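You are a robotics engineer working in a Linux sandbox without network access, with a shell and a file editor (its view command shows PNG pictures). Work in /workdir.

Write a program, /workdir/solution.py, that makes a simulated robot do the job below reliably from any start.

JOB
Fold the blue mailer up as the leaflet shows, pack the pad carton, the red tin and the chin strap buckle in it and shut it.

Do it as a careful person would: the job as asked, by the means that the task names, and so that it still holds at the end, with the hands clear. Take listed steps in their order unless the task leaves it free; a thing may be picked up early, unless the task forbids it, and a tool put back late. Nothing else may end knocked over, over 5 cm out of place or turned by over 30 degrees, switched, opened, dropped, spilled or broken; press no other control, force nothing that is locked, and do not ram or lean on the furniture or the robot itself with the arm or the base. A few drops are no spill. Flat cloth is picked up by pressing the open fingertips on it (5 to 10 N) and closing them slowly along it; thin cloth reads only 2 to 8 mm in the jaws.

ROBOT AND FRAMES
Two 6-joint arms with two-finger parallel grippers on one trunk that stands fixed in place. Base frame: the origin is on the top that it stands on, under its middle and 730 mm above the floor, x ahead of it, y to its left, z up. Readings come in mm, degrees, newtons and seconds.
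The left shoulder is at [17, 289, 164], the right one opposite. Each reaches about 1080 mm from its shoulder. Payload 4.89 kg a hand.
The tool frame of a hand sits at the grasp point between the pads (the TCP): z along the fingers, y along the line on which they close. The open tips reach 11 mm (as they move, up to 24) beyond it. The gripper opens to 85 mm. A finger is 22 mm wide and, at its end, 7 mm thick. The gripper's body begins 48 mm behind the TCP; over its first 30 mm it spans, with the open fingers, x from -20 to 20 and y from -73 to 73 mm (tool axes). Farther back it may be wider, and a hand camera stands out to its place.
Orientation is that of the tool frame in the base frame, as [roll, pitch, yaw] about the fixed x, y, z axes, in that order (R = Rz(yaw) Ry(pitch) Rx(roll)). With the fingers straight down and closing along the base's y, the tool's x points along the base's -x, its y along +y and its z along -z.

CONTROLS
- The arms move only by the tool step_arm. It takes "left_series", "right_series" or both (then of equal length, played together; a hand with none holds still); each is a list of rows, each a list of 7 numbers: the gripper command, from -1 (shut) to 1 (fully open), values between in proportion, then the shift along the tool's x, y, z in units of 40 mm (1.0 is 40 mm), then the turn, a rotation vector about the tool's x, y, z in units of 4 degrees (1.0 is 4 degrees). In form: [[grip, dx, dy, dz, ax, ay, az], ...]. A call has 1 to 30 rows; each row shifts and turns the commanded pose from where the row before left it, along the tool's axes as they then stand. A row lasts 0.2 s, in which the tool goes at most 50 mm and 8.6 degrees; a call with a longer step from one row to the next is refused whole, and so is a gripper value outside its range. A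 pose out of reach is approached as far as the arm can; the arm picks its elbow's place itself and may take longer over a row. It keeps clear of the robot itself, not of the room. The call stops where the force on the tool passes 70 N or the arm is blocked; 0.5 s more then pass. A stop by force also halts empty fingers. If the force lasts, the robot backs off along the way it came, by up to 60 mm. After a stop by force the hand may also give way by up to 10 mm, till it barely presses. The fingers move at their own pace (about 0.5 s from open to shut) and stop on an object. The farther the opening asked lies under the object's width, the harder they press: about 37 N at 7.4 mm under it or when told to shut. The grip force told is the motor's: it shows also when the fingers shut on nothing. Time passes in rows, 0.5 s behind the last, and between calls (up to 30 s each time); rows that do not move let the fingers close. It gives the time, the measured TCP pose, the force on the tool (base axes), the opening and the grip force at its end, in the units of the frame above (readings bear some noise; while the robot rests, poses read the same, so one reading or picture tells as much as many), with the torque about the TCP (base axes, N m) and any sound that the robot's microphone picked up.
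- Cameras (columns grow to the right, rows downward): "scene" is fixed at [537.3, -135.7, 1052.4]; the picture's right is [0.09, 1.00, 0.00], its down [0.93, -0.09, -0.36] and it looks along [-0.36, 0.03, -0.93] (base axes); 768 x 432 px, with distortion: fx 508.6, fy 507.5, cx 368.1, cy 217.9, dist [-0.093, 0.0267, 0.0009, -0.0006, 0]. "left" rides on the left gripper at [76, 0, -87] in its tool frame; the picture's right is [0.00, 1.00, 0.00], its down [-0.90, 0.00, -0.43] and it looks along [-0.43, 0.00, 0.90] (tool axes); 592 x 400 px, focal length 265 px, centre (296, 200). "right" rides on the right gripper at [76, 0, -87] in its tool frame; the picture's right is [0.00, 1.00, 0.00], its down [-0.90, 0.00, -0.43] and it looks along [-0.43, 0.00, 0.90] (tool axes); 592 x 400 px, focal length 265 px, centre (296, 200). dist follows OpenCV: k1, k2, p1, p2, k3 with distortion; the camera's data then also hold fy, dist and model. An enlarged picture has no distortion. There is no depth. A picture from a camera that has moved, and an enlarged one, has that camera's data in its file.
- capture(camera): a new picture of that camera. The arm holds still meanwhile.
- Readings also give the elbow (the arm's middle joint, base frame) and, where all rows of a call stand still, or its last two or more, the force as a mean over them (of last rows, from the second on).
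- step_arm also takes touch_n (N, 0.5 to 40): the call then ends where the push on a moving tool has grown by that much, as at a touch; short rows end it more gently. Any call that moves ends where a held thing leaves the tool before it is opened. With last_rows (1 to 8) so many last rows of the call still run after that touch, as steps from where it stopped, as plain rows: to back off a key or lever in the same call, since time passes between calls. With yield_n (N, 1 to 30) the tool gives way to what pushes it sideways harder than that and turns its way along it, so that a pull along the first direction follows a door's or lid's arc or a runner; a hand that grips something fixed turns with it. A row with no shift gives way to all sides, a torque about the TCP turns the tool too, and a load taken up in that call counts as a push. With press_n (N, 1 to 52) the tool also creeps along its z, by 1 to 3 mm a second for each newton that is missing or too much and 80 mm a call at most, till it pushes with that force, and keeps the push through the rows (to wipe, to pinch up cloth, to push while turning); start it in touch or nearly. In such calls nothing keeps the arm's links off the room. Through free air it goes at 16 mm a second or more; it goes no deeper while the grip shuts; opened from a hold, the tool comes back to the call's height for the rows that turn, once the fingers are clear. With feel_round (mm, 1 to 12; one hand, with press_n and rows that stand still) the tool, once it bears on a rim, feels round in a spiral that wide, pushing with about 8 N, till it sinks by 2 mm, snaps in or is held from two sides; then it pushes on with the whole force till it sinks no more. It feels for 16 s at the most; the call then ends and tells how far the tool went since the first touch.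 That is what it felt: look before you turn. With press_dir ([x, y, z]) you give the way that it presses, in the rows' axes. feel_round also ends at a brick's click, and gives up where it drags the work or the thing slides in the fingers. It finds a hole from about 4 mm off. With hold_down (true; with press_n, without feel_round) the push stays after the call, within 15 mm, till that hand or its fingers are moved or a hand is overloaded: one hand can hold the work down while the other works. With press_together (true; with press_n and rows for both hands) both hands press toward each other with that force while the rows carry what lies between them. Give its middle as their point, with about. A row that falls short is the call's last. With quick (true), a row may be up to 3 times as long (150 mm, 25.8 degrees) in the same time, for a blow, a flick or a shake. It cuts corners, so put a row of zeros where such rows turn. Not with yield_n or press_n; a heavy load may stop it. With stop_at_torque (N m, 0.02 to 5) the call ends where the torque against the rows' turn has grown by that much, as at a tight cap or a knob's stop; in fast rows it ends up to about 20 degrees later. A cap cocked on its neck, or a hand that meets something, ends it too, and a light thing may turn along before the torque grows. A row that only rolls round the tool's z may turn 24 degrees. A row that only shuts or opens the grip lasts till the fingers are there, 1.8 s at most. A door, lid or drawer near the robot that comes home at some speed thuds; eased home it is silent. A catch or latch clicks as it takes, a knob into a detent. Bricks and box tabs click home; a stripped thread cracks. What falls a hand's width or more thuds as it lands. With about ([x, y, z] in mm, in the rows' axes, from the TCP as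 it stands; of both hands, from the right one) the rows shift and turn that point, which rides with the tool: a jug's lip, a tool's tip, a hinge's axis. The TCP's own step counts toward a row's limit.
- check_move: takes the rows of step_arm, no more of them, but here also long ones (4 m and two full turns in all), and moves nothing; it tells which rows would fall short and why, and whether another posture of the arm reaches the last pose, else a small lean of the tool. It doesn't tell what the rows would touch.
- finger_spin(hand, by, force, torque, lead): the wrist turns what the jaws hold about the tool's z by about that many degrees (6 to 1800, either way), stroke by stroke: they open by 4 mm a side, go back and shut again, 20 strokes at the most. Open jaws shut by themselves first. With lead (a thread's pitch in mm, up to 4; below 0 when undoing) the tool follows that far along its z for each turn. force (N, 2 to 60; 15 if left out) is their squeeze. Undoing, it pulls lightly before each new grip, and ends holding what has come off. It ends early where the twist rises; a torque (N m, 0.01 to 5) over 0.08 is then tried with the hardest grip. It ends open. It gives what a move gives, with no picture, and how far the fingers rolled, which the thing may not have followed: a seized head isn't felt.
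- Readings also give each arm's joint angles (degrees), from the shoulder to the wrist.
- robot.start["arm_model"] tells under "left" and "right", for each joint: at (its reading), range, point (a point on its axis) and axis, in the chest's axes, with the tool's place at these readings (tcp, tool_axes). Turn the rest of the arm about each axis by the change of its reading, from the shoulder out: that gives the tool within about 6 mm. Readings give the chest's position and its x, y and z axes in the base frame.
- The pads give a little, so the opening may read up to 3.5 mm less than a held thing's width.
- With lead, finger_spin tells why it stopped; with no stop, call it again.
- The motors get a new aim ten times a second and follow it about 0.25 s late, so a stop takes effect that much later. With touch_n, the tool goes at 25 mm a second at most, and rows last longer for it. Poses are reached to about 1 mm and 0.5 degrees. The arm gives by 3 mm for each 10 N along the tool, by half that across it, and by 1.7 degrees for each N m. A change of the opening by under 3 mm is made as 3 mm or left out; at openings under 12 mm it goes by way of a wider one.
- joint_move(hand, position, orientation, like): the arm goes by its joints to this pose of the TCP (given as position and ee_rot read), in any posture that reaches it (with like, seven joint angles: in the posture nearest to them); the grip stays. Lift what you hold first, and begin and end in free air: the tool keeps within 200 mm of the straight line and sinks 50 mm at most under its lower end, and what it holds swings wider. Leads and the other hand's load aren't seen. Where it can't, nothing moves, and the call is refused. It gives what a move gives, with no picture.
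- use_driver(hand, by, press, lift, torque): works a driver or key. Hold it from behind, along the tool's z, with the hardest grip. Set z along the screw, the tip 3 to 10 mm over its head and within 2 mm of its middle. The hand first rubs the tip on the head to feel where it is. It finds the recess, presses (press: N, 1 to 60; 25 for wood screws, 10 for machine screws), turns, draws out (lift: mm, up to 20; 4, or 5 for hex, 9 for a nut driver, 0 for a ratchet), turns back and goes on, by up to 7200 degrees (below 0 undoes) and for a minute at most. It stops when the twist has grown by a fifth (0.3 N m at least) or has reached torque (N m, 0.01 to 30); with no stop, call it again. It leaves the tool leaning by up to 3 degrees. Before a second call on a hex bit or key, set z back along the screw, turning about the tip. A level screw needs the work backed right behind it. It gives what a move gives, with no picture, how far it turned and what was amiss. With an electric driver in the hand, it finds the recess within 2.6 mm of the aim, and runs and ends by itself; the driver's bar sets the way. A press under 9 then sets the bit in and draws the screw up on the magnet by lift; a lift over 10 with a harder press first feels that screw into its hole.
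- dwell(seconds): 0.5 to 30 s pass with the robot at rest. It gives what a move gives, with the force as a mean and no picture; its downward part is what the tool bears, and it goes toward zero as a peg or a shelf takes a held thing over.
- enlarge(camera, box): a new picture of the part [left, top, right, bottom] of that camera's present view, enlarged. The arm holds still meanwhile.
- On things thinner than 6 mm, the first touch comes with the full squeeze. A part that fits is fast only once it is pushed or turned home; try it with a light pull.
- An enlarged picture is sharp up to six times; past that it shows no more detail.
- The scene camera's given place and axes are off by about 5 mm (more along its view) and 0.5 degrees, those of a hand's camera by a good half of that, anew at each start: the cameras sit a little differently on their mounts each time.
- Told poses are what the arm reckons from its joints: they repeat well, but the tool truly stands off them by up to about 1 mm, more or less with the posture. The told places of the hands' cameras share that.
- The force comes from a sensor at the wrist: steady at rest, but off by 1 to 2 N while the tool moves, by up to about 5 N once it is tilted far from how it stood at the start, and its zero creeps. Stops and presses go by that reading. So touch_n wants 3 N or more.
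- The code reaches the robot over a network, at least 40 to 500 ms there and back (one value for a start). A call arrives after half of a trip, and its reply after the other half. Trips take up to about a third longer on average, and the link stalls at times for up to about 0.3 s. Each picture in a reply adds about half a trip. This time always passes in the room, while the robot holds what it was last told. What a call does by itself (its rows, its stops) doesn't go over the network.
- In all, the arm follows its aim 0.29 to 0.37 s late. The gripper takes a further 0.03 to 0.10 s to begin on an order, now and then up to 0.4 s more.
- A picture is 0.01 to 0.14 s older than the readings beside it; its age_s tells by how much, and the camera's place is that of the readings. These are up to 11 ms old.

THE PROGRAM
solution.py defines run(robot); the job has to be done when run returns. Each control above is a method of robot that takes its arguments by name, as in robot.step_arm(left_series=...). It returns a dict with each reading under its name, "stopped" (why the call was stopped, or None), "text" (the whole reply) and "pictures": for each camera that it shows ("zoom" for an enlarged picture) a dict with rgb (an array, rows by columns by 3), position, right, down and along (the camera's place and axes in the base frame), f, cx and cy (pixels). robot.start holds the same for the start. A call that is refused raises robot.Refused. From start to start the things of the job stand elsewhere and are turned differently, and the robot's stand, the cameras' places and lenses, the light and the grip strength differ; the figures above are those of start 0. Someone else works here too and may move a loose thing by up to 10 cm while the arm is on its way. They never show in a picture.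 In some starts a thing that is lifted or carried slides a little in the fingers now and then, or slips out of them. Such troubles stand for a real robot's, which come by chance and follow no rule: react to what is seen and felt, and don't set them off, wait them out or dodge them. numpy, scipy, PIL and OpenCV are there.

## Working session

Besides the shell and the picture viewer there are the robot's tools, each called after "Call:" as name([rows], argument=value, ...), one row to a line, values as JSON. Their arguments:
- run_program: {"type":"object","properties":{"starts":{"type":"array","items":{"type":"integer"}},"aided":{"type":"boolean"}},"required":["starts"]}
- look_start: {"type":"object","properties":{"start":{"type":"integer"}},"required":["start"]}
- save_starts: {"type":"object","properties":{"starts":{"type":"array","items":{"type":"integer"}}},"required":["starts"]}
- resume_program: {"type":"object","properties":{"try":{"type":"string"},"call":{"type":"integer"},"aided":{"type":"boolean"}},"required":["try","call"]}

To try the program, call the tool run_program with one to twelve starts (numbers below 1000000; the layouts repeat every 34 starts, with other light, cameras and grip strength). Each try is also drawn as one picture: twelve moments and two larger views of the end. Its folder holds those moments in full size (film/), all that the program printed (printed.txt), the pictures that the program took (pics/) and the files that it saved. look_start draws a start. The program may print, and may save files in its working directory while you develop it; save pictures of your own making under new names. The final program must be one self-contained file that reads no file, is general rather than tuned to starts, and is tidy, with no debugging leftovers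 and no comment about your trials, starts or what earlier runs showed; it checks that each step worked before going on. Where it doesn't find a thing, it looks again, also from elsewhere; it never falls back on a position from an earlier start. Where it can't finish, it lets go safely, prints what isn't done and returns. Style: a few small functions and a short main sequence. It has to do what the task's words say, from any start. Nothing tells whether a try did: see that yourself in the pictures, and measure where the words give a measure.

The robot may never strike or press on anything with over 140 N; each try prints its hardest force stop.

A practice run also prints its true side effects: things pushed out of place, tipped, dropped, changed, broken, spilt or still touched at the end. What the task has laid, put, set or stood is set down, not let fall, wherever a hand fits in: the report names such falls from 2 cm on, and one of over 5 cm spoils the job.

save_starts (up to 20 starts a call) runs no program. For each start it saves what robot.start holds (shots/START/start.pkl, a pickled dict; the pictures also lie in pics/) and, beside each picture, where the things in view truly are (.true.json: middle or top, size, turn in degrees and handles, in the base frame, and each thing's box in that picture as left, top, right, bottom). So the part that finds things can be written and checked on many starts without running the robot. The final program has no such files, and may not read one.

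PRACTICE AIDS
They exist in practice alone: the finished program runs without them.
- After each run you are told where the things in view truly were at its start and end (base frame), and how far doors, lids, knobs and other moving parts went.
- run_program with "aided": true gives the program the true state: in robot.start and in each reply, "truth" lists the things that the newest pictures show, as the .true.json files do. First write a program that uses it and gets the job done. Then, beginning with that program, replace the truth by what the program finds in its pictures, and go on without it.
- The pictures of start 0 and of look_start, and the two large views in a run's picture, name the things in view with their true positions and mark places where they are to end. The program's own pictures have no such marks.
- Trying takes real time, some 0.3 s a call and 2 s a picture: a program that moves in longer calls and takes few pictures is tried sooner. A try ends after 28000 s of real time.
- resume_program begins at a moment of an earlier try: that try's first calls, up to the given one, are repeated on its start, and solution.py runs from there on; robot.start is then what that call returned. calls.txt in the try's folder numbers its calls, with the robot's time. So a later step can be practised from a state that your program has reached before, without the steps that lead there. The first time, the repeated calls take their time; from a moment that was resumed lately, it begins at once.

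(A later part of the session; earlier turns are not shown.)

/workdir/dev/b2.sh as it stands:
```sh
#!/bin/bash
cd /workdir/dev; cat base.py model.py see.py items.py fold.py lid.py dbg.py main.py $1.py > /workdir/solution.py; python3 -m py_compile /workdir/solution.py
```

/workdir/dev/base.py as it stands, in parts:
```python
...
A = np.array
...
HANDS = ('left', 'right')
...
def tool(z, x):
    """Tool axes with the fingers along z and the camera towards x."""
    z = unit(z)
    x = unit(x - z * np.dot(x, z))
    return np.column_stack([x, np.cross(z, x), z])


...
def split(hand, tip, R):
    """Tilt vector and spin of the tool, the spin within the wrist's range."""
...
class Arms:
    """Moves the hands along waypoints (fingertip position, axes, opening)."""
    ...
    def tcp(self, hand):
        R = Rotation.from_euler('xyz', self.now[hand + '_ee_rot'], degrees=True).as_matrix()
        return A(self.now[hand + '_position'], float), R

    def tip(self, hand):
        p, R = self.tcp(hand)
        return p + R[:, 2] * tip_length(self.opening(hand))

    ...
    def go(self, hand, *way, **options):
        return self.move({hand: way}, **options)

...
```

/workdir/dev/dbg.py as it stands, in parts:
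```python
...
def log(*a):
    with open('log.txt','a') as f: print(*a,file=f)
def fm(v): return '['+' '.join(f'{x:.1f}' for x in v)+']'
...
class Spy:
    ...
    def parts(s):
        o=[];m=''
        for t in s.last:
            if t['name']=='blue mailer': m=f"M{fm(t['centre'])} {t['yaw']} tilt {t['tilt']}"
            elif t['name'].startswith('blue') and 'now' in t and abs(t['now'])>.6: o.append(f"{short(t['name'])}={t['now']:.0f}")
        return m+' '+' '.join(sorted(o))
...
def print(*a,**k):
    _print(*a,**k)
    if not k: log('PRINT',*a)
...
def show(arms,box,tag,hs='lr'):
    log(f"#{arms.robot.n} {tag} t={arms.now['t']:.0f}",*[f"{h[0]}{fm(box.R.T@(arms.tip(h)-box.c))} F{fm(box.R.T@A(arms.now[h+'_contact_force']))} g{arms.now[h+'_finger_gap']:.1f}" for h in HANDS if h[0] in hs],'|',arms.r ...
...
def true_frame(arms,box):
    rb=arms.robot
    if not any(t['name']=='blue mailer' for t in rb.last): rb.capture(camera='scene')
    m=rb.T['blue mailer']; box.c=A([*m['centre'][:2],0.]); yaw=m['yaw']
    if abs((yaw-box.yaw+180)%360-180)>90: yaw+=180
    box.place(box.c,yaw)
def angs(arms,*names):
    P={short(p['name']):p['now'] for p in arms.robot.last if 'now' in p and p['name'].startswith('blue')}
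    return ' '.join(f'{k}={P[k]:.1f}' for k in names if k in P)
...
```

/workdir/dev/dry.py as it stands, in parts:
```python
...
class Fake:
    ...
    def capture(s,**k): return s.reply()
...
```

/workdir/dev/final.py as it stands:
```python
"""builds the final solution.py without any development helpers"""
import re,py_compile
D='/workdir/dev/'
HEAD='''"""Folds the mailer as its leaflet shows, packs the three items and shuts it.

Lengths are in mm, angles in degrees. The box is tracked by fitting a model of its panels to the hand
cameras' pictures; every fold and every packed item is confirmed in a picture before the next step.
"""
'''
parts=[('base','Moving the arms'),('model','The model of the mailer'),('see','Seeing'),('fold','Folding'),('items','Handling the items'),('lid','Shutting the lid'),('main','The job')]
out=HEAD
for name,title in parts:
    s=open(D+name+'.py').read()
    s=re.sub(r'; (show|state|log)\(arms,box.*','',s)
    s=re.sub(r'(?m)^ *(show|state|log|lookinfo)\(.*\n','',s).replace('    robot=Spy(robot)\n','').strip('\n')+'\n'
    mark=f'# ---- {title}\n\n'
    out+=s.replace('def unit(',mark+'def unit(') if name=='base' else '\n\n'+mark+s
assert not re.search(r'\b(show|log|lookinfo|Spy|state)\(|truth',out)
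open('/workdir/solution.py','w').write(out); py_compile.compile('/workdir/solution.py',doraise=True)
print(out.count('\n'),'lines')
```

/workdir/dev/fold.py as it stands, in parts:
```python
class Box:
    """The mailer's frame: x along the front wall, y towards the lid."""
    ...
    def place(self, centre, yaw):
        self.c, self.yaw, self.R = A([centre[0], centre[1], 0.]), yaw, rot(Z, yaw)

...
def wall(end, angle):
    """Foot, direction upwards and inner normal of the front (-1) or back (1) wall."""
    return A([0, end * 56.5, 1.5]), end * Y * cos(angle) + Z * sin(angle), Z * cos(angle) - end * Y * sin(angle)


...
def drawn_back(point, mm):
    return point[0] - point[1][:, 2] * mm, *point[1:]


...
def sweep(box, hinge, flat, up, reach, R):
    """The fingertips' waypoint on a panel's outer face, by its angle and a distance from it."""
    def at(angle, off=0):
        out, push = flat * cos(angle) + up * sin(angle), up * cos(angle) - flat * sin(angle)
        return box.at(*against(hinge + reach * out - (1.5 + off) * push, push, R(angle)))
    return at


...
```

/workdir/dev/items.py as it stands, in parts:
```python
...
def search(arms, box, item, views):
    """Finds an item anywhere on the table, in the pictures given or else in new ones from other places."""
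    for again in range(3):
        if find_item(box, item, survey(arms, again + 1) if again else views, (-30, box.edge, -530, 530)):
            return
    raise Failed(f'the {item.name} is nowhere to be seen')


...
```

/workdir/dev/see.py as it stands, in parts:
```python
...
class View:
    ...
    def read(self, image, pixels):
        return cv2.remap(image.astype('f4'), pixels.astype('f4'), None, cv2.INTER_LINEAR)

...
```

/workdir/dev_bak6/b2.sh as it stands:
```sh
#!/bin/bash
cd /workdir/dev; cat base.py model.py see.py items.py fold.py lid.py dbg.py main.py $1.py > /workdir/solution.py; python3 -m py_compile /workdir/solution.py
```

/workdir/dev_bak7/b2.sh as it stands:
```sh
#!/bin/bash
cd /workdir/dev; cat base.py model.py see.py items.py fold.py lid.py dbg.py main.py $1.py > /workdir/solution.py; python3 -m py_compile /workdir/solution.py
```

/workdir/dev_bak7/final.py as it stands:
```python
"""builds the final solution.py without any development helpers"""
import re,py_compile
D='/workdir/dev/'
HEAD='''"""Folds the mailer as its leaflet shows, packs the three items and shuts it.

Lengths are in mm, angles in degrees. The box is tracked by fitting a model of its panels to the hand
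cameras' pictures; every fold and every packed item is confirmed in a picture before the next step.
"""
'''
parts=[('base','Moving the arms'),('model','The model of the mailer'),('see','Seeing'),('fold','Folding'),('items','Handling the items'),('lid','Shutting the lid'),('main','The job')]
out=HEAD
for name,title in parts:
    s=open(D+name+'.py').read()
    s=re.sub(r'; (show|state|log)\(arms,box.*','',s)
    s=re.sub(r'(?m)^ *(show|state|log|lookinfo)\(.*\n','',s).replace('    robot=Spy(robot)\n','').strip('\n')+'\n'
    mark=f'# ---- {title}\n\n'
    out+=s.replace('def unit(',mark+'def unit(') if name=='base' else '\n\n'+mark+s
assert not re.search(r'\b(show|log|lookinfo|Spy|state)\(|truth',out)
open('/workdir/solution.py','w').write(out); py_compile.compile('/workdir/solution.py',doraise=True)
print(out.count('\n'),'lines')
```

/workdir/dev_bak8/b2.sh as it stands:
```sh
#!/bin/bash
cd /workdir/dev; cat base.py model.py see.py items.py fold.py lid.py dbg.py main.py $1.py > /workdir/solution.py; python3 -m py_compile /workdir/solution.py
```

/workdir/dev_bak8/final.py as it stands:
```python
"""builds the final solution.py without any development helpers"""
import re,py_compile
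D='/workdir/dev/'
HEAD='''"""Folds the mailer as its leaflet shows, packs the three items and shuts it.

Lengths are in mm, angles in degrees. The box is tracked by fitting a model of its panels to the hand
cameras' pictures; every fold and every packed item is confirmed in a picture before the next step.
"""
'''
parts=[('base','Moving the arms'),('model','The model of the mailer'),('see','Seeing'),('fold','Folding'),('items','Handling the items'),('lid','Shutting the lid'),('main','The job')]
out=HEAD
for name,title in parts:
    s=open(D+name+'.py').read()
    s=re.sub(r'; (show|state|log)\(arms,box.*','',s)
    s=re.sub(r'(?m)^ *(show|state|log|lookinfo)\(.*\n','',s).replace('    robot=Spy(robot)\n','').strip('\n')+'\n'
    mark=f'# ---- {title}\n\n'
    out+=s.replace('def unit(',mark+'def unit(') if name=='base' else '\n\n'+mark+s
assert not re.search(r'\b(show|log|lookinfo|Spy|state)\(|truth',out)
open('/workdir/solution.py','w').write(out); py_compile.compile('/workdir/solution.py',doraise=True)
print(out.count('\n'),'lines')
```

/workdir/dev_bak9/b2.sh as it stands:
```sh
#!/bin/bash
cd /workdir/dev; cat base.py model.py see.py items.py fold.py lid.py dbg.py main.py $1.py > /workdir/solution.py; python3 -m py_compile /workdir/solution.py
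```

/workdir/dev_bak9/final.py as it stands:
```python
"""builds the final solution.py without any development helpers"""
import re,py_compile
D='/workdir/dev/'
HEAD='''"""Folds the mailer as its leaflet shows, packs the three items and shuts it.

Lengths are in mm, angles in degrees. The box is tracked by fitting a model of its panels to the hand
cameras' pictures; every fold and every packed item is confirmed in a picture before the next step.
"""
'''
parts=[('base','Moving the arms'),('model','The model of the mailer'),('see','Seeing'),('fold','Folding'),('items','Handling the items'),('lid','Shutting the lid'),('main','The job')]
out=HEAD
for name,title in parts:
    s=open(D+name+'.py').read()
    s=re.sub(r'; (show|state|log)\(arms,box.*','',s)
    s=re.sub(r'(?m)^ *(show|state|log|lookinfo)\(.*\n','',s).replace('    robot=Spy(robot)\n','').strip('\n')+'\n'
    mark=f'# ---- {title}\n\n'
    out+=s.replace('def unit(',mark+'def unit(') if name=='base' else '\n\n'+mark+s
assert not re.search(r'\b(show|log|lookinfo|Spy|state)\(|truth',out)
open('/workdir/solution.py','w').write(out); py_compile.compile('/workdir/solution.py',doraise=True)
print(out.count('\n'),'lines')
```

```bash
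cd /workdir && python3 - <<'EOF'
import glob,re,numpy as np
num=lambda s:[float(x) for x in re.findall(r'-?\d+\.?\d*',s)]
rows=[];mv=[]
for f in sorted(glob.glob('runs/0[5-7]*/log.txt')):
    L=open(f).read().split('\n')
    for i,l in enumerate(L):
        if l.startswith('hold ') and i+3<len(L) and L[i+1].startswith('  find'):
            name=l.split('[')[0][5:].strip(); h=num(l.split('[')[1].split(']')[0]); fd=num(L[i+1])
            m=[x for x in L[i+2:i+5] if x.startswith('  MOVED') and name in x]
            if not m or not any('gripped' in x for x in L[i+2:i+4]): continue
            t=num(m[0].split(name)[1])
            dy=0 if 'tin' in name else (fd[3]-t[3]+90)%180-90
            dh=0 if 'tin' in name else (h[3]-t[3]+45)%90-45
            rows.append((fd[0],np.hypot(fd[1]-t[0],fd[2]-t[1]),abs(dy),np.hypot(h[0]-t[0],h[1]-t[1]),abs(dh),h[4],name[:4]))
        if 'CHECK' in l and ' fe=' in l and ' o=' not in l:
            m=re.search(r'CHECK (\w) .*mv ([\d.]+)',l)
            if m: mv.append((float(m[2]),m[1],f.split('/')[1]))
a=np.array([r[:6] for r in rows])
for lo,hi in((0,.55),(.55,.62),(.62,.7),(.7,1)):
    k=(a[:,0]>=lo)&(a[:,0]<hi); print(lo,k.sum(),'close pos/yaw',np.percentile(a[k,1],[50,90,100]).round(1),np.percentile(a[k,2],[50,90,100]).round(1),'earlier',np.percentile(a[k,3],[50,90,100]).round(1),np.percentile(a[k,4],[50,90,100]).round(1))
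print([tuple(round(x,1) if not isinstance(x,str) else x for x in r) for r in sorted(rows)[:10]])
mv.sort(); print(len(mv),np.percentile([m[0] for m in mv],[50,75,90]),mv[-8:])
EOF
cat > dev/e21.py <<'EOF'

def run(robot):
    robot=Spy(robot); arms=Arms(robot); arms.gap={h:0 for h in HANDS}; box=Box(); box.place((0,0),-72); true_frame(arms,box); true=copy.copy(box)
    side,end,hand=1,-1,'right'
    foot, up, inward = wall(end, 85)
    R=lambda angle: tool(-Z - side * X * .18, side*X)
    mk=lambda b: sweep(b, foot + side * 90 * X + 36 * up, side * X, inward, 38, R)
    Rt=arms.tcp(hand)[1]; box.place(box.c,np.degrees(np.arctan2(Rt[1,0],Rt[0,0])))
    box.place(box.c+arms.tip(hand)-mk(box)(-15,26)[0],box.yaw); log('err in box frame',true.R.T@(box.c-true.c),box.yaw-true.yaw)
    at=mk(box); A_=np.linspace(-15,152,20)
    for k in range(0,20,2):
        try: arms.go(hand,*[at(a) for a in A_[k:k+2]],mm=15)
        except Failed as e: log(e); break
        r=robot.capture(camera='right'); show(arms,true,f'a={A_[k+1]:.0f}')
EOF
dev/b2.sh e21
```

```text
0 2 close pos/yaw [7.8 8.  8.1] [ 9.   9.8 10. ] earlier [1.2 1.4 1.4] [0.8 1.  1. ]
0.55 2 close pos/yaw [2.1 2.9 3.2] [0.2 0.4 0.5] earlier [1.6 2.1 2.2] [1.  1.8 2. ]
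0.62 19 close pos/yaw [1.  2.  8.5] [0.5 1.1 1.5] earlier [2.  3.2 4.1] [1.5 2.5 2.5]
0.7 299 close pos/yaw [1.4 3.  5.7] [0. 1. 3.] earlier [ 2.   4.1 10.6] [0. 2. 9.]
[(0.5, np.float64(8.1), 10.0, np.float64(1.4), 0.5, 35.0, 'pad '), (0.5, np.float64(7.6), 8.0, np.float64(1.0), 1.0, 35.0, 'pad '), (0.6, np.float64(3.2), 0, np.float64(2.2), 0, 15.0, 'red '), (0.6, np.float64(1.0), 0.5, np.float64(1.0), 2.0, 15.0, 'chin'), (0.6, np.float64(1.4), 0.5, np.float64(2.0), 2.0, 15.0, 'chin'), (0.6, np.float64(8.5), 0.5, np.float64(2.2), 0.5, -35.0, 'pad '), (0.7, np.float64(1.0), 0.5, np.float64(1.4), 1.0, 15.0, 'chin'), (0.7, np.float64(0.0), 0.5, np.float64(2.2), 2.5, -35.0, 'chin'), (0.7, np.float64(1.0), 1.0, np.float64(3.0), 0.5, 15.0, 'chin'), (0.7, np.float64(0.0), 0.5, np.float64(4.0), 1.0, 25.0, 'chin')]
178 [1.7   4.075 7.7  ] [(9.7, 'r', '058_start26'), (10.0, 'r', '058_start25'), (10.3, 'r', '052_start33'), (10.9, 'r', '074_start416'), (11.2, 'r', '066_start271'), (11.3, 'r', '052_start22'), (11.4, 'r', '052_start9'), (11.5, 'r', '064_start213')]
```

Call:
resume_program(try="073_start416", call=125, aided=true)

```text
start 416: the program ran to its end; ended at 312 s after 20 calls; force stops 0; side effects: spares box is still touched; spares box right front ear is still touched; picture: runs/075_start416/film.png
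truly, at the start (base frame, mm): blue mailer middle [234.0, -94.0, 2.0], turned 53.0 degrees; pad carton middle [316.0, -286.0, 9.0], turned 25.0 degrees; blue mailer inside top [231.0, -92.0, 3.0], turned 53.0 degrees; chin strap buckle middle [163.0, 222.0, 8.0], turned -164.0 degrees
truly, at the end (base frame, mm): blue mailer middle [326.0, -57.0, 2.0], turned -70.0 degrees; pad carton middle [282.0, -301.0, 9.0], turned 24.0 degrees; blue mailer inside top [330.0, -56.0, 3.0], turned -70.0 degrees; red tin middle [160.0, 318.0, 9.0], turned 46.0 degrees; chin strap buckle middle [164.0, 240.0, 8.0], turned -166.0 degrees; blue mailer right front ear middle [300.0, -139.0, 34.0], turned to 149.5 degrees (shut 90.0, open 0.0); blue mailer left outer wall middle [283.0, 60.0, 2.0], turned to 0.5 degrees (shut 90.0, open 0.0); blue mailer front wall middle [265.0, -80.0, 32.0], turned to 74.0 degrees (shut 90.0, open 0.0); blue mailer back wall middle [380.0, -37.0, 33.0], turned to 87.6 degrees (shut 90.0, open 0.0); blue mailer left front ear middle [221.0, 26.0, 29.0], turned to -11.9 degrees (shut 90.0, open 0.0); blue mailer right outer wall middle [369.0, -174.0, 2.0], turned to -0.0 degrees (shut 90.0, open 0.0); blue mailer left back ear middle [346.0, 72.0, 31.0], turned to -14.0 degrees (shut 90.0, open 0.0); blue mailer left wall top middle [271.0, 93.0, 2.0], turned to -0.6 degrees (shut 90.0, open 0.0); blue mailer right back ear middle [426.0, -142.0, 31.0], turned to -14.0 degrees (shut 90.0, open 0.0); blue mailer right wall top middle [382.0, -207.0, 2.0], turned to 0.7 degrees (shut 90.0, open 0.0); blue mailer right lid wing middle [420.0, -134.0, 120.0], turned to 0.2 degrees (shut 90.0, open 0.0)
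truly, parts that move: blue mailer front wall turns from 90 (shut) to 0 (open) degrees: 0 at the start, 0 to 146.3 on the way, 74 at the end; blue mailer left front ear turns from 90 (shut) to 0 (open) degrees: -0 at the start, -27.5 to -0 on the way, -11.9 at the end; blue mailer right front ear turns from 90 (shut) to 0 (open) degrees: -0 at the start, -27.5 to 149.5 on the way, 149.5 at the end; blue mailer back wall turns from 90 (shut) to 0 (open) degrees: -0 at the start, -0 to 148.6 on the way, 87.6 at the end; blue mailer lid turns from 90 (shut) to 0 (open) degrees: -0 at the start, -0.3 to 0.2 on the way, -0.2 at the end; blue mailer tuck flap turns from 90 (shut) to 0 (open) degrees: -0 at the start, -0 to -0 on the way, -0 at the end; blue mailer left outer wall turns from 90 (shut) to 0 (open) degrees: -0 at the start, -0 to 0.5 on the way, 0.5 at the end; blue mailer left back ear turns from 90 (shut) to 0 (open) degrees: 0 at the start, -29.5 to 0.2 on the way, -14 at the end
```

```bash
cd /workdir && sed 's/\.0\b//g' runs/075_start416/log.txt | cut -c1-215
```

```text
err in box frame [0.  2.5 0. ] 0.20000000000001705
#2 a=-6 t=302 l[-44.8 -4.6 5.1] F[-8.3 -4.5 45.5] g0 r[126.9 -70.6 36.4] F[0 -0.5 0.1] g0 | M[321 -58 2] -72 tilt 0 B=88 F=90 lBE=-14 lFE=-12 rFE=-1
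#4 a=11 t=303 l[-44.8 -4.5 5.1] F[-8.3 -4.3 45.7] g0 r[129.9 -60 37.4] F[0.3 -0.7 -0.1] g0 | M[321 -58 2] -72 tilt 0 B=88 F=94 lBE=-14 lFE=-12 rFE=10
#6 a=29 t=304 l[-44.7 -4.4 5.1] F[-7.4 -4.2 44.8] g0 r[130 -50.3 38.2] F[1.3 -1.3 0.4] g0 | M[321 -58 2] -72 tilt 0 B=88 F=95 lBE=-14 lFE=-12 rBE=-14 rFE=24
#8 a=47 t=305 l[-44.4 -3.8 5.1] F[-7.8 -0.4 44.9] g0 r[128.4 -40.8 39.2] F[5.7 -6.1 0.4] g0 | M[323 -58 2] -71 tilt 0 B=88 F=95 lBE=-14 lFE=-12 rBE=-14 rFE=33
#10 a=64 t=306 l[-44.3 -2.7 4.9] F[-6.5 -0.1 46.6] g0 r[121.6 -30.2 41.3] F[6.6 -3.9 3.8] g0 | M[325 -57 2] -70 tilt 0 B=88 F=93 lBE=-14 lFE=-12 rBE=-14 rFE=50 rT=1
#12 a=82 t=308 l[-44.4 -2.4 4.9] F[-7.8 1 47.3] g0 r[109.5 -21.2 40.6] F[1.8 -0.6 0.4] g0 | M[326 -57 2] -70 tilt 0 B=88 F=92 lBE=-14 lFE=-12 rBE=-14 rFE=78 rT=1
#14 a=99 t=309 l[-44.4 -2.4 4.9] F[-7.3 1 46.3] g0 r[98.1 -17.7 40.8] F[2 -0 0.5] g0 | M[326 -57 2] -70 tilt 0 B=88 F=92 lBE=-14 lFE=-12 rBE=-14 rFE=104 rT=1
#16 a=117 t=310 l[-44.4 -2.4 4.9] F[-7.4 1.1 46.5] g0 r[86.1 -16.5 41.2] F[1.5 0.8 0.3] g0 | M[326 -57 2] -70 tilt 0 B=88 F=87 lBE=-14 lFE=-12 rBE=-14 rFE=123 rT=1
#18 a=134 t=311 l[-44.4 -2.4 4.9] F[-7.3 1.2 46.8] g0 r[74.6 -20.2 40.8] F[1.5 0.6 0.4] g0 | M[326 -57 2] -70 tilt 0 B=88 F=80 lBE=-14 lFE=-12 rBE=-14 rFE=136 rT=1
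#20 a=152 t=312 l[-44.4 -2.4 4.9] F[-7.6 1.1 46.8] g0 r[63.2 -27.5 40.1] F[0.6 0.6 0.2] g0 | M[326 -57 2] -70 tilt 0 B=88 F=74 lBE=-14 lFE=-12 rBE=-14 rFE=150 rT=1
```

```bash
cd /workdir && cat > dev/e21.py <<'EOF'

LOW=14
def run(robot):
    robot=Spy(robot); arms=Arms(robot); arms.gap={h:0 for h in HANDS}; box=Box(); box.place((0,0),-72); true_frame(arms,box); true=copy.copy(box)
    side,end,hand=1,-1,'right'
    foot, up, inward = wall(end, 85)
    R=lambda angle: tool(-Z - side * X * .18, side*X)
    mk=lambda b: sweep(b, foot + side * 90 * X + 36 * up, side * X, inward, 38, R)
    Rt=arms.tcp(hand)[1]; box.place(box.c,np.degrees(np.arctan2(Rt[1,0],Rt[0,0])))
    box.place(box.c+arms.tip(hand)-mk(box)(-15,26)[0],box.yaw)
    swept=mk(box); A_=np.linspace(-15,152,20)
    at=lambda angle,off=0: drawn_back(swept(angle,off),np.interp(angle,[-15,70],[-LOW,0]))
    arms.go(hand,at(-15,26))
    for k in range(0,20,2):
        try: arms.go(hand,*[at(a) for a in A_[k:k+2]],mm=15)
        except Failed as e: log(e); break
        r=robot.capture(camera='right'); log(f'a={A_[k+1]:.0f}',fm(true.R.T@A(arms.now['right_contact_force'])),fm(true.R.T@A(arms.now['left_contact_force'])),robot.parts().split('tilt')[0],angs(arms,'F','rFE'))
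EOF
dev/b2.sh e21
```

```text
(no output)
```

Call:
resume_program(try="073_start416", call=125, aided=true)

```text
start 416: the program ran to its end; ended at 313 s after 21 calls; force stops 0; side effects: spares box is still touched; spares box right front ear is still touched; picture: runs/076_start416/film.png
truly, at the start (base frame, mm): blue mailer middle [234.0, -94.0, 2.0], turned 53.0 degrees; pad carton middle [316.0, -286.0, 9.0], turned 25.0 degrees; blue mailer inside top [231.0, -92.0, 3.0], turned 53.0 degrees; chin strap buckle middle [163.0, 222.0, 8.0], turned -164.0 degrees
truly, at the end (base frame, mm): blue mailer middle [326.0, -58.0, 2.0], turned -70.0 degrees; pad carton middle [282.0, -301.0, 9.0], turned 24.0 degrees; blue mailer inside top [329.0, -56.0, 3.0], turned -70.0 degrees; red tin middle [160.0, 318.0, 9.0], turned 46.0 degrees; chin strap buckle middle [164.0, 240.0, 8.0], turned -166.0 degrees; blue mailer right front ear middle [300.0, -140.0, 34.0], turned to 147.6 degrees (shut 90.0, open 0.0); blue mailer left outer wall middle [283.0, 60.0, 2.0], turned to 0.3 degrees (shut 90.0, open 0.0); blue mailer front wall middle [264.0, -80.0, 31.0], turned to 73.4 degrees (shut 90.0, open 0.0); blue mailer back wall middle [380.0, -38.0, 33.0], turned to 87.4 degrees (shut 90.0, open 0.0); blue mailer left front ear middle [221.0, 26.0, 29.0], turned to -11.9 degrees (shut 90.0, open 0.0); blue mailer left back ear middle [347.0, 72.0, 31.0], turned to -14.0 degrees (shut 90.0, open 0.0); blue mailer right outer wall middle [368.0, -175.0, 2.0], turned to -0.0 degrees (shut 90.0, open 0.0); blue mailer left wall top middle [271.0, 93.0, 2.0], turned to -0.6 degrees (shut 90.0, open 0.0); blue mailer right back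 ear middle [425.0, -143.0, 31.0], turned to -14.0 degrees (shut 90.0, open 0.0); blue mailer right lid wing middle [420.0, -135.0, 120.0], turned to 0.2 degrees (shut 90.0, open 0.0); blue mailer right wall top middle [380.0, -208.0, 2.0], turned to 0.4 degrees (shut 90.0, open 0.0)
truly, parts that move: blue mailer right front ear turns from 90 (shut) to 0 (open) degrees: -11.9 at the start, -11.9 to 147.8 on the way, 147.6 at the end; blue mailer front wall turns from 90 (shut) to 0 (open) degrees: 81.8 at the start, 73.4 to 94.8 on the way, 73.4 at the end; blue mailer left outer wall turns from 90 (shut) to 0 (open) degrees: 0.1 at the start, 0.1 to 0.3 on the way, 0.3 at the end; blue mailer back wall turns from 90 (shut) to 0 (open) degrees: 88 at the start, 87.4 to 88 on the way, 87.4 at the end; blue mailer left front ear turns from 90 (shut) to 0 (open) degrees: -11.9 at the start, -11.9 to -11.9 on the way, -11.9 at the end; blue mailer left back ear turns from 90 (shut) to 0 (open) degrees: -14 at the start, -14 to -14 on the way, -14 at the end; blue mailer left wall top turns from 90 (shut) to 0 (open) degrees: -0.6 at the start, -0.6 to -0.6 on the way, -0.6 at the end; blue mailer right outer wall turns from 90 (shut) to 0 (open) degrees: 0 at the start, -0.2 to 0 on the way, -0 at the end
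```

```bash
cd /workdir && cat runs/076_start416/log.txt | cut -c1-140
```

```text
a=-6 [-0.4 -0.4 0.0] [-8.3 -5.1 45.3] M[321.0 -58.0 2.0] -72.0  F=90.5 rFE=-1.7
a=11 [-0.3 -1.0 -0.2] [-8.1 -4.2 45.4] M[321.0 -58.0 2.0] -72.0  F=93.9 rFE=13.0
a=29 [-0.1 -1.5 0.1] [-7.9 -4.4 45.2] M[322.0 -58.0 2.0] -72.0  F=94.8 rFE=25.7
a=47 [4.8 -5.6 -1.4] [-5.9 -1.7 44.4] M[324.0 -58.0 2.0] -71.0  F=94.4 rFE=34.0
a=64 [3.4 -4.2 -0.8] [-6.6 -0.3 46.9] M[325.0 -58.0 2.0] -70.0  F=93.1 rFE=50.8
a=82 [2.1 -1.1 0.1] [-6.6 0.9 46.6] M[326.0 -58.0 2.0] -70.0  F=92.4 rFE=78.4
a=99 [1.7 -0.0 0.7] [-6.6 0.6 46.7] M[326.0 -58.0 2.0] -70.0  F=92.3 rFE=104.1
a=117 [0.9 0.0 -0.2] [-6.3 0.7 46.7] M[326.0 -58.0 2.0] -70.0  F=87.6 rFE=121.8
a=134 [1.2 0.9 0.0] [-6.2 1.0 46.6] M[326.0 -58.0 2.0] -70.0  F=79.9 rFE=135.1
a=152 [1.0 0.7 0.6] [-6.2 1.2 46.7] M[326.0 -58.0 2.0] -70.0  F=73.5 rFE=147.7
```

```bash
cd /workdir && python3 - <<'EOF'
p='dev/e21.py'; s=open(p).read()
s=s.replace('LOW=14','LOW=20').replace("np.interp(angle,[-15,70],[-LOW,0])","np.interp(angle,[55,110],[-LOW,0])")
s=s.replace("    swept=mk(box);","    R=lambda angle: tool(-Z - side * X * .18 + Y*np.interp(angle,[55,110],[.2,0]), side*X)\n    swept=mk(box);")
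open(p,'w').write(s)
EOF
dev/b2.sh e21
```

```text
(no output)
```

Call:
resume_program(try="073_start416", call=125, aided=true)

```text
start 416: the program crashed; ended at 302 s after 1 calls; force stops 0; side effects: spares box is still touched; picture: runs/077_start416/film.png
truly, at the start (base frame, mm): blue mailer middle [234.0, -94.0, 2.0], turned 53.0 degrees; pad carton middle [316.0, -286.0, 9.0], turned 25.0 degrees; blue mailer inside top [231.0, -92.0, 3.0], turned 53.0 degrees; chin strap buckle middle [163.0, 222.0, 8.0], turned -164.0 degrees
truly, at the end (base frame, mm): blue mailer middle [321.0, -58.0, 2.0], turned -72.0 degrees; pad carton middle [282.0, -301.0, 9.0], turned 24.0 degrees; red tin middle [160.0, 318.0, 9.0], turned 46.0 degrees; chin strap buckle middle [164.0, 240.0, 8.0], turned -166.0 degrees; blue mailer right front ear middle [293.0, -187.0, 31.0], turned to -11.9 degrees (shut 90.0, open 0.0); blue mailer front wall middle [263.0, -77.0, 32.0], turned to 81.8 degrees (shut 90.0, open 0.0); blue mailer left outer wall middle [283.0, 61.0, 2.0], turned to 0.1 degrees (shut 90.0, open 0.0); blue mailer back wall middle [376.0, -41.0, 33.0], turned to 88.0 degrees (shut 90.0, open 0.0); blue mailer left front ear middle [224.0, 31.0, 31.0], turned to -11.9 degrees (shut 90.0, open 0.0); blue mailer left back ear middle [347.0, 70.0, 31.0], turned to -14.0 degrees (shut 90.0, open 0.0); blue mailer left wall top middle [273.0, 94.0, 2.0], turned to -0.6 degrees (shut 90.0, open 0.0); blue mailer right outer wall middle [359.0, -177.0, 2.0], turned to 0.0 degrees (shut 90.0, open 0.0); blue mailer right wall top middle [370.0, -211.0, 2.0], turned to 0.0 degrees (shut 90.0, open 0.0); blue mailer lid middle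 [379.0, -40.0, 119.0], turned to -0.2 degrees (shut 90.0, open 0.0); blue mailer left lid wing middle [347.0, 60.0, 120.0], turned to 0.1 degrees (shut 90.0, open 0.0); blue mailer right inner wall middle [380.0, -243.0, 2.0], turned to 0.0 degrees (shut 90.0, open 0.0)
truly, parts that move: blue mailer right front ear turns from 90 (shut) to 0 (open) degrees: -11.9 at the start, -11.9 to -11.9 on the way, -11.9 at the end; blue mailer front wall turns from 90 (shut) to 0 (open) degrees: 81.8 at the start, 81.8 to 81.8 on the way, 81.8 at the end; blue mailer left outer wall turns from 90 (shut) to 0 (open) degrees: 0.1 at the start, 0.1 to 0.1 on the way, 0.1 at the end; blue mailer back wall turns from 90 (shut) to 0 (open) degrees: 88 at the start, 88 to 88 on the way, 88 at the end; blue mailer left front ear turns from 90 (shut) to 0 (open) degrees: -11.9 at the start, -11.9 to -11.9 on the way, -11.9 at the end; blue mailer left back ear turns from 90 (shut) to 0 (open) degrees: -14 at the start, -14 to -14 on the way, -14 at the end; blue mailer left wall top turns from 90 (shut) to 0 (open) degrees: -0.6 at the start, -0.6 to -0.6 on the way, -0.6 at the end; blue mailer right outer wall turns from 90 (shut) to 0 (open) degrees: 0 at the start, 0 to 0 on the way, 0 at the end
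Traceback (most recent call last):
  File "solution.py", line 1455, in run
    arms.go(hand,at(-15,26))
    ~~~~~~~^^^^^^^^^^^^^^^^^
  File "solution.py", line 169, in go
    return self.move({hand: way}, **options)
           ~~~~~~~~~^^^^^^^^^^^^^^^^^^^^^^^^
  File "solution.py", line 165, in move
    raise Failed(stopped)
<run_path>.Failed: a pose is out of reach
```

```bash
cd /workdir && cat runs/077_start416/log.txt | cut -c1-140
```

```text
  NOTE 1 right hand out of reach, approached as far as the arm can: row 2 (row 2: the arm would meet the robot's body; short by 8.0 mm and 4
```

```bash
cd /workdir && sed -i 's/\[55,110\],\[.2,0\]/[55,110],[0,0]/' dev/e21.py && dev/b2.sh e21
```

```text
(no output)
```

Call:
resume_program(try="073_start416", call=125, aided=true)

```text
start 416: the program ran to its end; ended at 313 s after 21 calls; force stops 0; side effects: spares box is still touched; spares box right front ear is still touched; picture: runs/078_start416/film.png
truly, at the start (base frame, mm): blue mailer middle [234.0, -94.0, 2.0], turned 53.0 degrees; pad carton middle [316.0, -286.0, 9.0], turned 25.0 degrees; blue mailer inside top [231.0, -92.0, 3.0], turned 53.0 degrees; chin strap buckle middle [163.0, 222.0, 8.0], turned -164.0 degrees
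truly, at the end (base frame, mm): blue mailer middle [324.0, -58.0, 2.0], turned -71.0 degrees; pad carton middle [282.0, -301.0, 9.0], turned 24.0 degrees; blue mailer inside top [327.0, -57.0, 3.0], turned -71.0 degrees; red tin middle [160.0, 318.0, 9.0], turned 46.0 degrees; chin strap buckle middle [164.0, 240.0, 8.0], turned -166.0 degrees; blue mailer right front ear middle [299.0, -140.0, 34.0], turned to 145.8 degrees (shut 90.0, open 0.0); blue mailer left outer wall middle [283.0, 60.0, 2.0], turned to 0.2 degrees (shut 90.0, open 0.0); blue mailer front wall middle [263.0, -79.0, 32.0], turned to 76.2 degrees (shut 90.0, open 0.0); blue mailer back wall middle [378.0, -39.0, 33.0], turned to 87.5 degrees (shut 90.0, open 0.0); blue mailer left front ear middle [222.0, 28.0, 30.0], turned to -11.9 degrees (shut 90.0, open 0.0); blue mailer right outer wall middle [364.0, -176.0, 2.0], turned to -0.0 degrees (shut 90.0, open 0.0); blue mailer left back ear middle [347.0, 71.0, 31.0], turned to -14.0 degrees (shut 90.0, open 0.0); blue mailer left wall top middle [272.0, 93.0, 2.0], turned to -0.6 degrees (shut 90.0, open 0.0); blue mailer right back ear middle [421.0, -145.0, 31.0], turned to -14.0 degrees (shut 90.0, open 0.0); blue mailer right lid wing middle [416.0, -138.0, 120.0], turned to 0.2 degrees (shut 90.0, open 0.0); blue mailer right wall top middle [375.0, -209.0, 2.0], turned to 0.2 degrees (shut 90.0, open 0.0)
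truly, parts that move: blue mailer right front ear turns from 90 (shut) to 0 (open) degrees: -11.9 at the start, -11.9 to 145.8 on the way, 145.8 at the end; blue mailer front wall turns from 90 (shut) to 0 (open) degrees: 81.8 at the start, 76.2 to 94.8 on the way, 76.2 at the end; blue mailer left outer wall turns from 90 (shut) to 0 (open) degrees: 0.1 at the start, 0.1 to 0.2 on the way, 0.2 at the end; blue mailer back wall turns from 90 (shut) to 0 (open) degrees: 88 at the start, 87.5 to 88 on the way, 87.5 at the end; blue mailer left front ear turns from 90 (shut) to 0 (open) degrees: -11.9 at the start, -11.9 to -11.9 on the way, -11.9 at the end; blue mailer left back ear turns from 90 (shut) to 0 (open) degrees: -14 at the start, -14 to -14 on the way, -14 at the end; blue mailer left wall top turns from 90 (shut) to 0 (open) degrees: -0.6 at the start, -0.6 to -0.6 on the way, -0.6 at the end; blue mailer right outer wall turns from 90 (shut) to 0 (open) degrees: 0 at the start, 0 to 0 on the way, -0 at the end
```

```bash
cd /workdir && cat runs/078_start416/log.txt | cut -c1-140
```

```text
a=-6 [-0.3 -0.5 0.6] [-8.5 -5.0 45.4] M[321.0 -58.0 2.0] -72.0  F=93.8 rFE=-1.7
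a=11 [-0.3 -1.3 0.1] [-8.0 -4.5 45.1] M[321.0 -58.0 2.0] -72.0  F=94.1 rFE=14.6
a=29 [0.4 -3.7 0.2] [-7.7 -3.8 45.3] M[322.0 -58.0 2.0] -72.0  F=94.8 rFE=28.5
a=47 [3.4 -6.9 3.6] [-6.7 -1.7 44.6] M[323.0 -58.0 2.0] -71.0  F=93.7 rFE=40.3
a=64 [1.3 -0.3 -0.3] [-6.5 -1.2 44.8] M[324.0 -58.0 2.0] -71.0  F=91.1 rFE=62.4
a=82 [1.4 0.2 -0.3] [-6.7 -1.0 44.4] M[324.0 -58.0 2.0] -71.0  F=88.8 rFE=82.7
a=99 [1.4 -0.6 -0.1] [-6.8 -1.2 44.8] M[324.0 -58.0 2.0] -71.0  F=85.9 rFE=101.3
a=117 [1.0 0.1 0.1] [-6.7 -1.3 45.0] M[324.0 -58.0 2.0] -71.0  F=83.3 rFE=116.0
a=134 [1.2 0.8 0.2] [-6.7 -1.0 44.6] M[324.0 -58.0 2.0] -71.0  F=82.2 rFE=132.3
a=152 [1.3 0.7 0.7] [-6.5 -1.2 44.6] M[324.0 -58.0 2.0] -71.0  F=76.2 rFE=145.8
```

```bash
cd /workdir && python3 dev/final.py && cmp solution.py tmp/final_v3.py && echo same
```

```text
1368 lines
same
```

Call:
run_program(starts=[421,422,423,424,425,426,427,428,429,430,431,433])

```text
start 421: the program ran to its end; ended at 1069 s after 454 calls; force stops 0; side effects: none; picture: runs/079_start421/film.png
truly, at the start (base frame, mm): blue mailer middle [255.0, -90.0, 2.0], turned 97.0 degrees; pad carton middle [214.0, -405.0, 9.0], turned 38.0 degrees; blue mailer inside top [251.0, -91.0, 3.0], turned 97.0 degrees; red tin middle [219.0, 290.0, 9.0], turned 147.0 degrees; chin strap buckle middle [104.0, 225.0, 8.0], turned 38.0 degrees; blue mailer right front ear middle [326.0, 35.0, 2.0], turned to -0.0 degrees (shut 90.0, open 0.0); vice jaw middle [430.0, 552.0, 240.0], slid to -0.0 (shut 0.0, open 80.0); blue mailer left front ear middle [355.0, -193.0, 2.0], turned to -0.0 degrees (shut 90.0, open 0.0); blue mailer front wall middle [342.0, -79.0, 2.0], turned to 0.0 degrees (shut 90.0, open 0.0)
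truly, at the end (base frame, mm): blue mailer middle [308.0, -51.0, 2.0], turned -76.0 degrees; pad carton middle [319.0, -102.0, 12.0], turned 16.0 degrees; blue mailer inside top [312.0, -50.0, 3.0], turned -76.0 degrees; red tin middle [315.0, 9.0, 12.0], turned 59.0 degrees; chin strap buckle middle [296.0, -42.0, 11.0], turned -166.0 degrees; vice screw bar middle [430.0, 478.0, 216.0], turned to -0.0 degrees (shut 0.0, open 200.0); blue mailer right wall top middle [330.0, -139.0, 65.0], turned to 86.6 degrees (shut 90.0, open 0.0); blue mailer right outer wall middle [331.0, -142.0, 33.0], turned to 89.6 degrees (shut 90.0, open 0.0); blue mailer right lid wing middle [329.0, -131.0, 39.0], turned to 89.7 degrees (shut 90.0, open 0.0); blue mailer right inner wall middle [329.0, -135.0, 34.0], turned to 92.7 degrees (shut 90.0, open 0.0); blue mailer right front ear middle [299.0, -147.0, 32.0], turned to 89.5 degrees (shut 90.0, open 0.0); blue mailer lid middle [309.0, -51.0, 62.0], turned to 91.5 degrees (shut 90.0, open 0.0); blue mailer back wall middle [362.0, -38.0, 33.0], turned to 90.9 degrees (shut 90.0, open 0.0); blue mailer left wall top middle [286.0, 36.0, 65.0], turned to 88.5 degrees (shut 90.0, open 0.0); blue mailer tuck flap middle [256.0, -64.0, 32.0], turned to 88.1 degrees (shut 90.0, open 0.0); blue mailer front wall middle [253.0, -65.0, 33.0], turned to 89.3 degrees (shut 90.0, open 0.0)
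truly, parts that move: blue mailer right front ear turns from 90 (shut) to 0 (open) degrees: -0 at the start, -24.2 to 144.8 on the way, 89.5 at the end; vice jaw slides from 0 (shut) to 80 (open) mm: -0 at the start, -0 to -0 on the way, -0 at the end; blue mailer left front ear turns from 90 (shut) to 0 (open) degrees: -0 at the start, -24.2 to 144.4 on the way, 89.5 at the end; blue mailer front wall turns from 90 (shut) to 0 (open) degrees: 0 at the start, 0 to 145.2 on the way, 89.3 at the end; blue mailer left inner wall turns from 90 (shut) to 0 (open) degrees: 0 at the start, 0 to 110.8 on the way, 90.8 at the end; blue mailer left wall top turns from 90 (shut) to 0 (open) degrees: 0 at the start, -0.8 to 99.6 on the way, 88.5 at the end; blue mailer left outer wall turns from 90 (shut) to 0 (open) degrees: -0 at the start, -0.1 to 90.4 on the way, 89.6 at the end; blue mailer right inner wall turns from 90 (shut) to 0 (open) degrees: 0 at the start, 0 to 110.2 on the way, 92.7 at the end
The mailer is folded, packed and shut.

start 422: the program ran to its end; ended at 998 s after 393 calls; force stops 0; side effects: none; picture: runs/079_start422/film.png
truly, at the start (base frame, mm): blue mailer middle [246.0, 5.0, 2.0], turned 107.0 degrees; pad carton middle [108.0, -284.0, 9.0], turned 113.0 degrees; blue mailer inside top [242.0, 4.0, 3.0], turned 107.0 degrees; red tin middle [41.0, 171.0, 9.0], turned -130.0 degrees; chin strap buckle middle [230.0, 281.0, 8.0], turned 147.0 degrees; vice screw bar middle [430.0, 478.0, 216.0], turned to -0.0 degrees (shut 0.0, open 200.0); vice jaw middle [430.0, 552.0, 240.0], slid to -0.0 (shut 0.0, open 80.0); sanding block middle [760.0, 678.0, 185.0], turned -6.0 degrees; blue mailer left front ear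 middle [363.0, -79.0, 2.0], turned to -0.0 degrees (shut 90.0, open 0.0); blue mailer left inner wall middle [304.0, -180.0, 2.0], turned to 0.0 degrees (shut 90.0, open 0.0); blue mailer left wall top middle [294.0, -147.0, 2.0], turned to 0.0 degrees (shut 90.0, open 0.0); blue mailer left outer wall middle [283.0, -114.0, 2.0], turned to -0.0 degrees (shut 90.0, open 0.0); blue mailer front wall middle [330.0, 31.0, 2.0], turned to 0.0 degrees (shut 90.0, open 0.0); left finishing bench drawer middle [721.0, 746.0, 48.0], slid to 0.0 (shut 0.0, open 415.0)
truly, at the end (base frame, mm): blue mailer middle [309.0, -50.0, 2.0], turned -76.0 degrees; pad carton middle [324.0, -96.0, 12.0], turned -158.0 degrees; blue mailer inside top [313.0, -49.0, 3.0], turned -76.0 degrees; red tin middle [312.0, 12.0, 12.0], turned 109.0 degrees; chin strap buckle middle [297.0, -39.0, 11.0], turned 17.0 degrees; vice screw bar middle [430.0, 478.0, 216.0], turned to -0.0 degrees (shut 0.0, open 200.0); vice jaw middle [430.0, 552.0, 240.0], slid to -0.0 (shut 0.0, open 80.0); blue mailer right wall top middle [331.0, -137.0, 65.0], turned to 90.3 degrees (shut 90.0, open 0.0); blue mailer right outer wall middle [332.0, -140.0, 33.0], turned to 89.6 degrees (shut 90.0, open 0.0); blue mailer right lid wing middle [330.0, -129.0, 39.0], turned to 91.1 degrees (shut 90.0, open 0.0); blue mailer right inner wall middle [330.0, -133.0, 34.0], turned to 89.1 degrees (shut 90.0, open 0.0); blue mailer right front ear middle [300.0, -145.0, 32.0], turned to 89.5 degrees (shut 90.0, open 0.0); blue mailer lid middle [309.0, -50.0, 62.0], turned to 91.5 degrees (shut 90.0, open 0.0); blue mailer back wall middle [363.0, -36.0, 33.0], turned to 90.9 degrees (shut 90.0, open 0.0); blue mailer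 left wall top middle [287.0, 38.0, 65.0], turned to 86.7 degrees (shut 90.0, open 0.0); blue mailer tuck flap middle [257.0, -63.0, 32.0], turned to 88.1 degrees (shut 90.0, open 0.0)
truly, parts that move: vice screw bar turns from 0 (shut) to 200 (open) degrees: -0 at the start, -0 to -0 on the way, -0 at the end; vice jaw slides from 0 (shut) to 80 (open) mm: -0 at the start, -0 to -0 on the way, -0 at the end; blue mailer left front ear turns from 90 (shut) to 0 (open) degrees: -0 at the start, -24 to 144.1 on the way, 89.5 at the end; blue mailer left inner wall turns from 90 (shut) to 0 (open) degrees: 0 at the start, 0 to 109.7 on the way, 92.7 at the end; blue mailer left wall top turns from 90 (shut) to 0 (open) degrees: 0 at the start, -0.7 to 99.5 on the way, 86.7 at the end; blue mailer left outer wall turns from 90 (shut) to 0 (open) degrees: -0 at the start, -0.1 to 90.4 on the way, 89.6 at the end; blue mailer front wall turns from 90 (shut) to 0 (open) degrees: 0 at the start, 0 to 145.1 on the way, 89.3 at the end; left finishing bench drawer slides from 0 (shut) to 415 (open) mm: 0 at the start, 0 to 0 on the way, 0 at the end
The mailer is folded, packed and shut.

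start 423: the program ran to its end; ended at 1000 s after 406 calls; force stops 0; side effects: none; picture: runs/079_start423/film.png
truly, at the start (base frame, mm): blue mailer middle [255.0, -113.0, 2.0], turned 84.0 degrees; pad carton middle [294.0, -417.0, 9.0], turned -48.0 degrees; blue mailer inside top [251.0, -112.0, 3.0], turned 84.0 degrees; red tin middle [178.0, 269.0, 9.0], turned -111.0 degrees; chin strap buckle middle [58.0, 200.0, 8.0], turned 155.0 degrees; blue mailer right front ear middle [354.0, -8.0, 2.0], turned to -0.0 degrees (shut 90.0, open 0.0); vice screw bar middle [430.0, 478.0, 216.0], turned to -0.0 degrees (shut 0.0, open 200.0); blue mailer right inner wall middle [277.0, 80.0, 2.0], turned to 0.0 degrees (shut 90.0, open 0.0); blue mailer right wall top middle [273.0, 46.0, 2.0], turned to 0.0 degrees (shut 90.0, open 0.0); blue mailer left front ear middle [329.0, -237.0, 2.0], turned to -0.0 degrees (shut 90.0, open 0.0); blue mailer right outer wall middle [269.0, 11.0, 2.0], turned to -0.0 degrees (shut 90.0, open 0.0); blue mailer front wall middle [343.0, -123.0, 2.0], turned to 0.0 degrees (shut 90.0, open 0.0)
truly, at the end (base frame, mm): blue mailer middle [309.0, -50.0, 2.0], turned -76.0 degrees; pad carton middle [319.0, -102.0, 12.0], turned 15.0 degrees; blue mailer inside top [313.0, -49.0, 3.0], turned -76.0 degrees; red tin middle [316.0, 8.0, 12.0], turned 145.0 degrees; chin strap buckle middle [298.0, -43.0, 11.0], turned 13.0 degrees; vice screw bar middle [430.0, 478.0, 216.0], turned to -0.0 degrees (shut 0.0, open 200.0); blue mailer right wall top middle [331.0, -138.0, 65.0], turned to 84.9 degrees (shut 90.0, open 0.0); blue mailer right outer wall middle [332.0, -141.0, 33.0], turned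 to 89.6 degrees (shut 90.0, open 0.0); blue mailer right lid wing middle [330.0, -129.0, 39.0], turned to 91.5 degrees (shut 90.0, open 0.0); blue mailer right inner wall middle [330.0, -134.0, 34.0], turned to 94.5 degrees (shut 90.0, open 0.0); blue mailer right front ear middle [300.0, -145.0, 32.0], turned to 89.5 degrees (shut 90.0, open 0.0); blue mailer lid middle [310.0, -50.0, 62.0], turned to 91.5 degrees (shut 90.0, open 0.0); blue mailer left wall top middle [287.0, 37.0, 65.0], turned to 87.3 degrees (shut 90.0, open 0.0); blue mailer back wall middle [364.0, -37.0, 33.0], turned to 90.9 degrees (shut 90.0, open 0.0); blue mailer tuck flap middle [257.0, -63.0, 32.0], turned to 88.1 degrees (shut 90.0, open 0.0); blue mailer front wall middle [254.0, -64.0, 33.0], turned to 89.4 degrees (shut 90.0, open 0.0)
truly, parts that move: blue mailer right front ear turns from 90 (shut) to 0 (open) degrees: -0 at the start, -25.2 to 144.6 on the way, 89.5 at the end; vice screw bar turns from 0 (shut) to 200 (open) degrees: -0 at the start, -0 to -0 on the way, -0 at the end; blue mailer right inner wall turns from 90 (shut) to 0 (open) degrees: 0 at the start, 0 to 108.6 on the way, 94.5 at the end; blue mailer right wall top turns from 90 (shut) to 0 (open) degrees: 0 at the start, 0 to 98.7 on the way, 84.9 at the end; blue mailer left front ear turns from 90 (shut) to 0 (open) degrees: -0 at the start, -25.2 to 143.7 on the way, 89.5 at the end; blue mailer right outer wall turns from 90 (shut) to 0 (open) degrees: -0 at the start, -0 to 90.4 on the way, 89.6 at the end; blue mailer front wall turns from 90 (shut) to 0 (open) degrees: 0 at the start, 0 to 145.6 on the way, 89.4 at the end; blue mailer left wall top turns from 90 (shut) to 0 (open) degrees: 0 at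 the start, -0.7 to 99.5 on the way, 87.3 at the end
The mailer is folded, packed and shut.

start 424: the program ran to its end; ended at 175 s after 80 calls; force stops 0; side effects: none; picture: runs/079_start424/film.png
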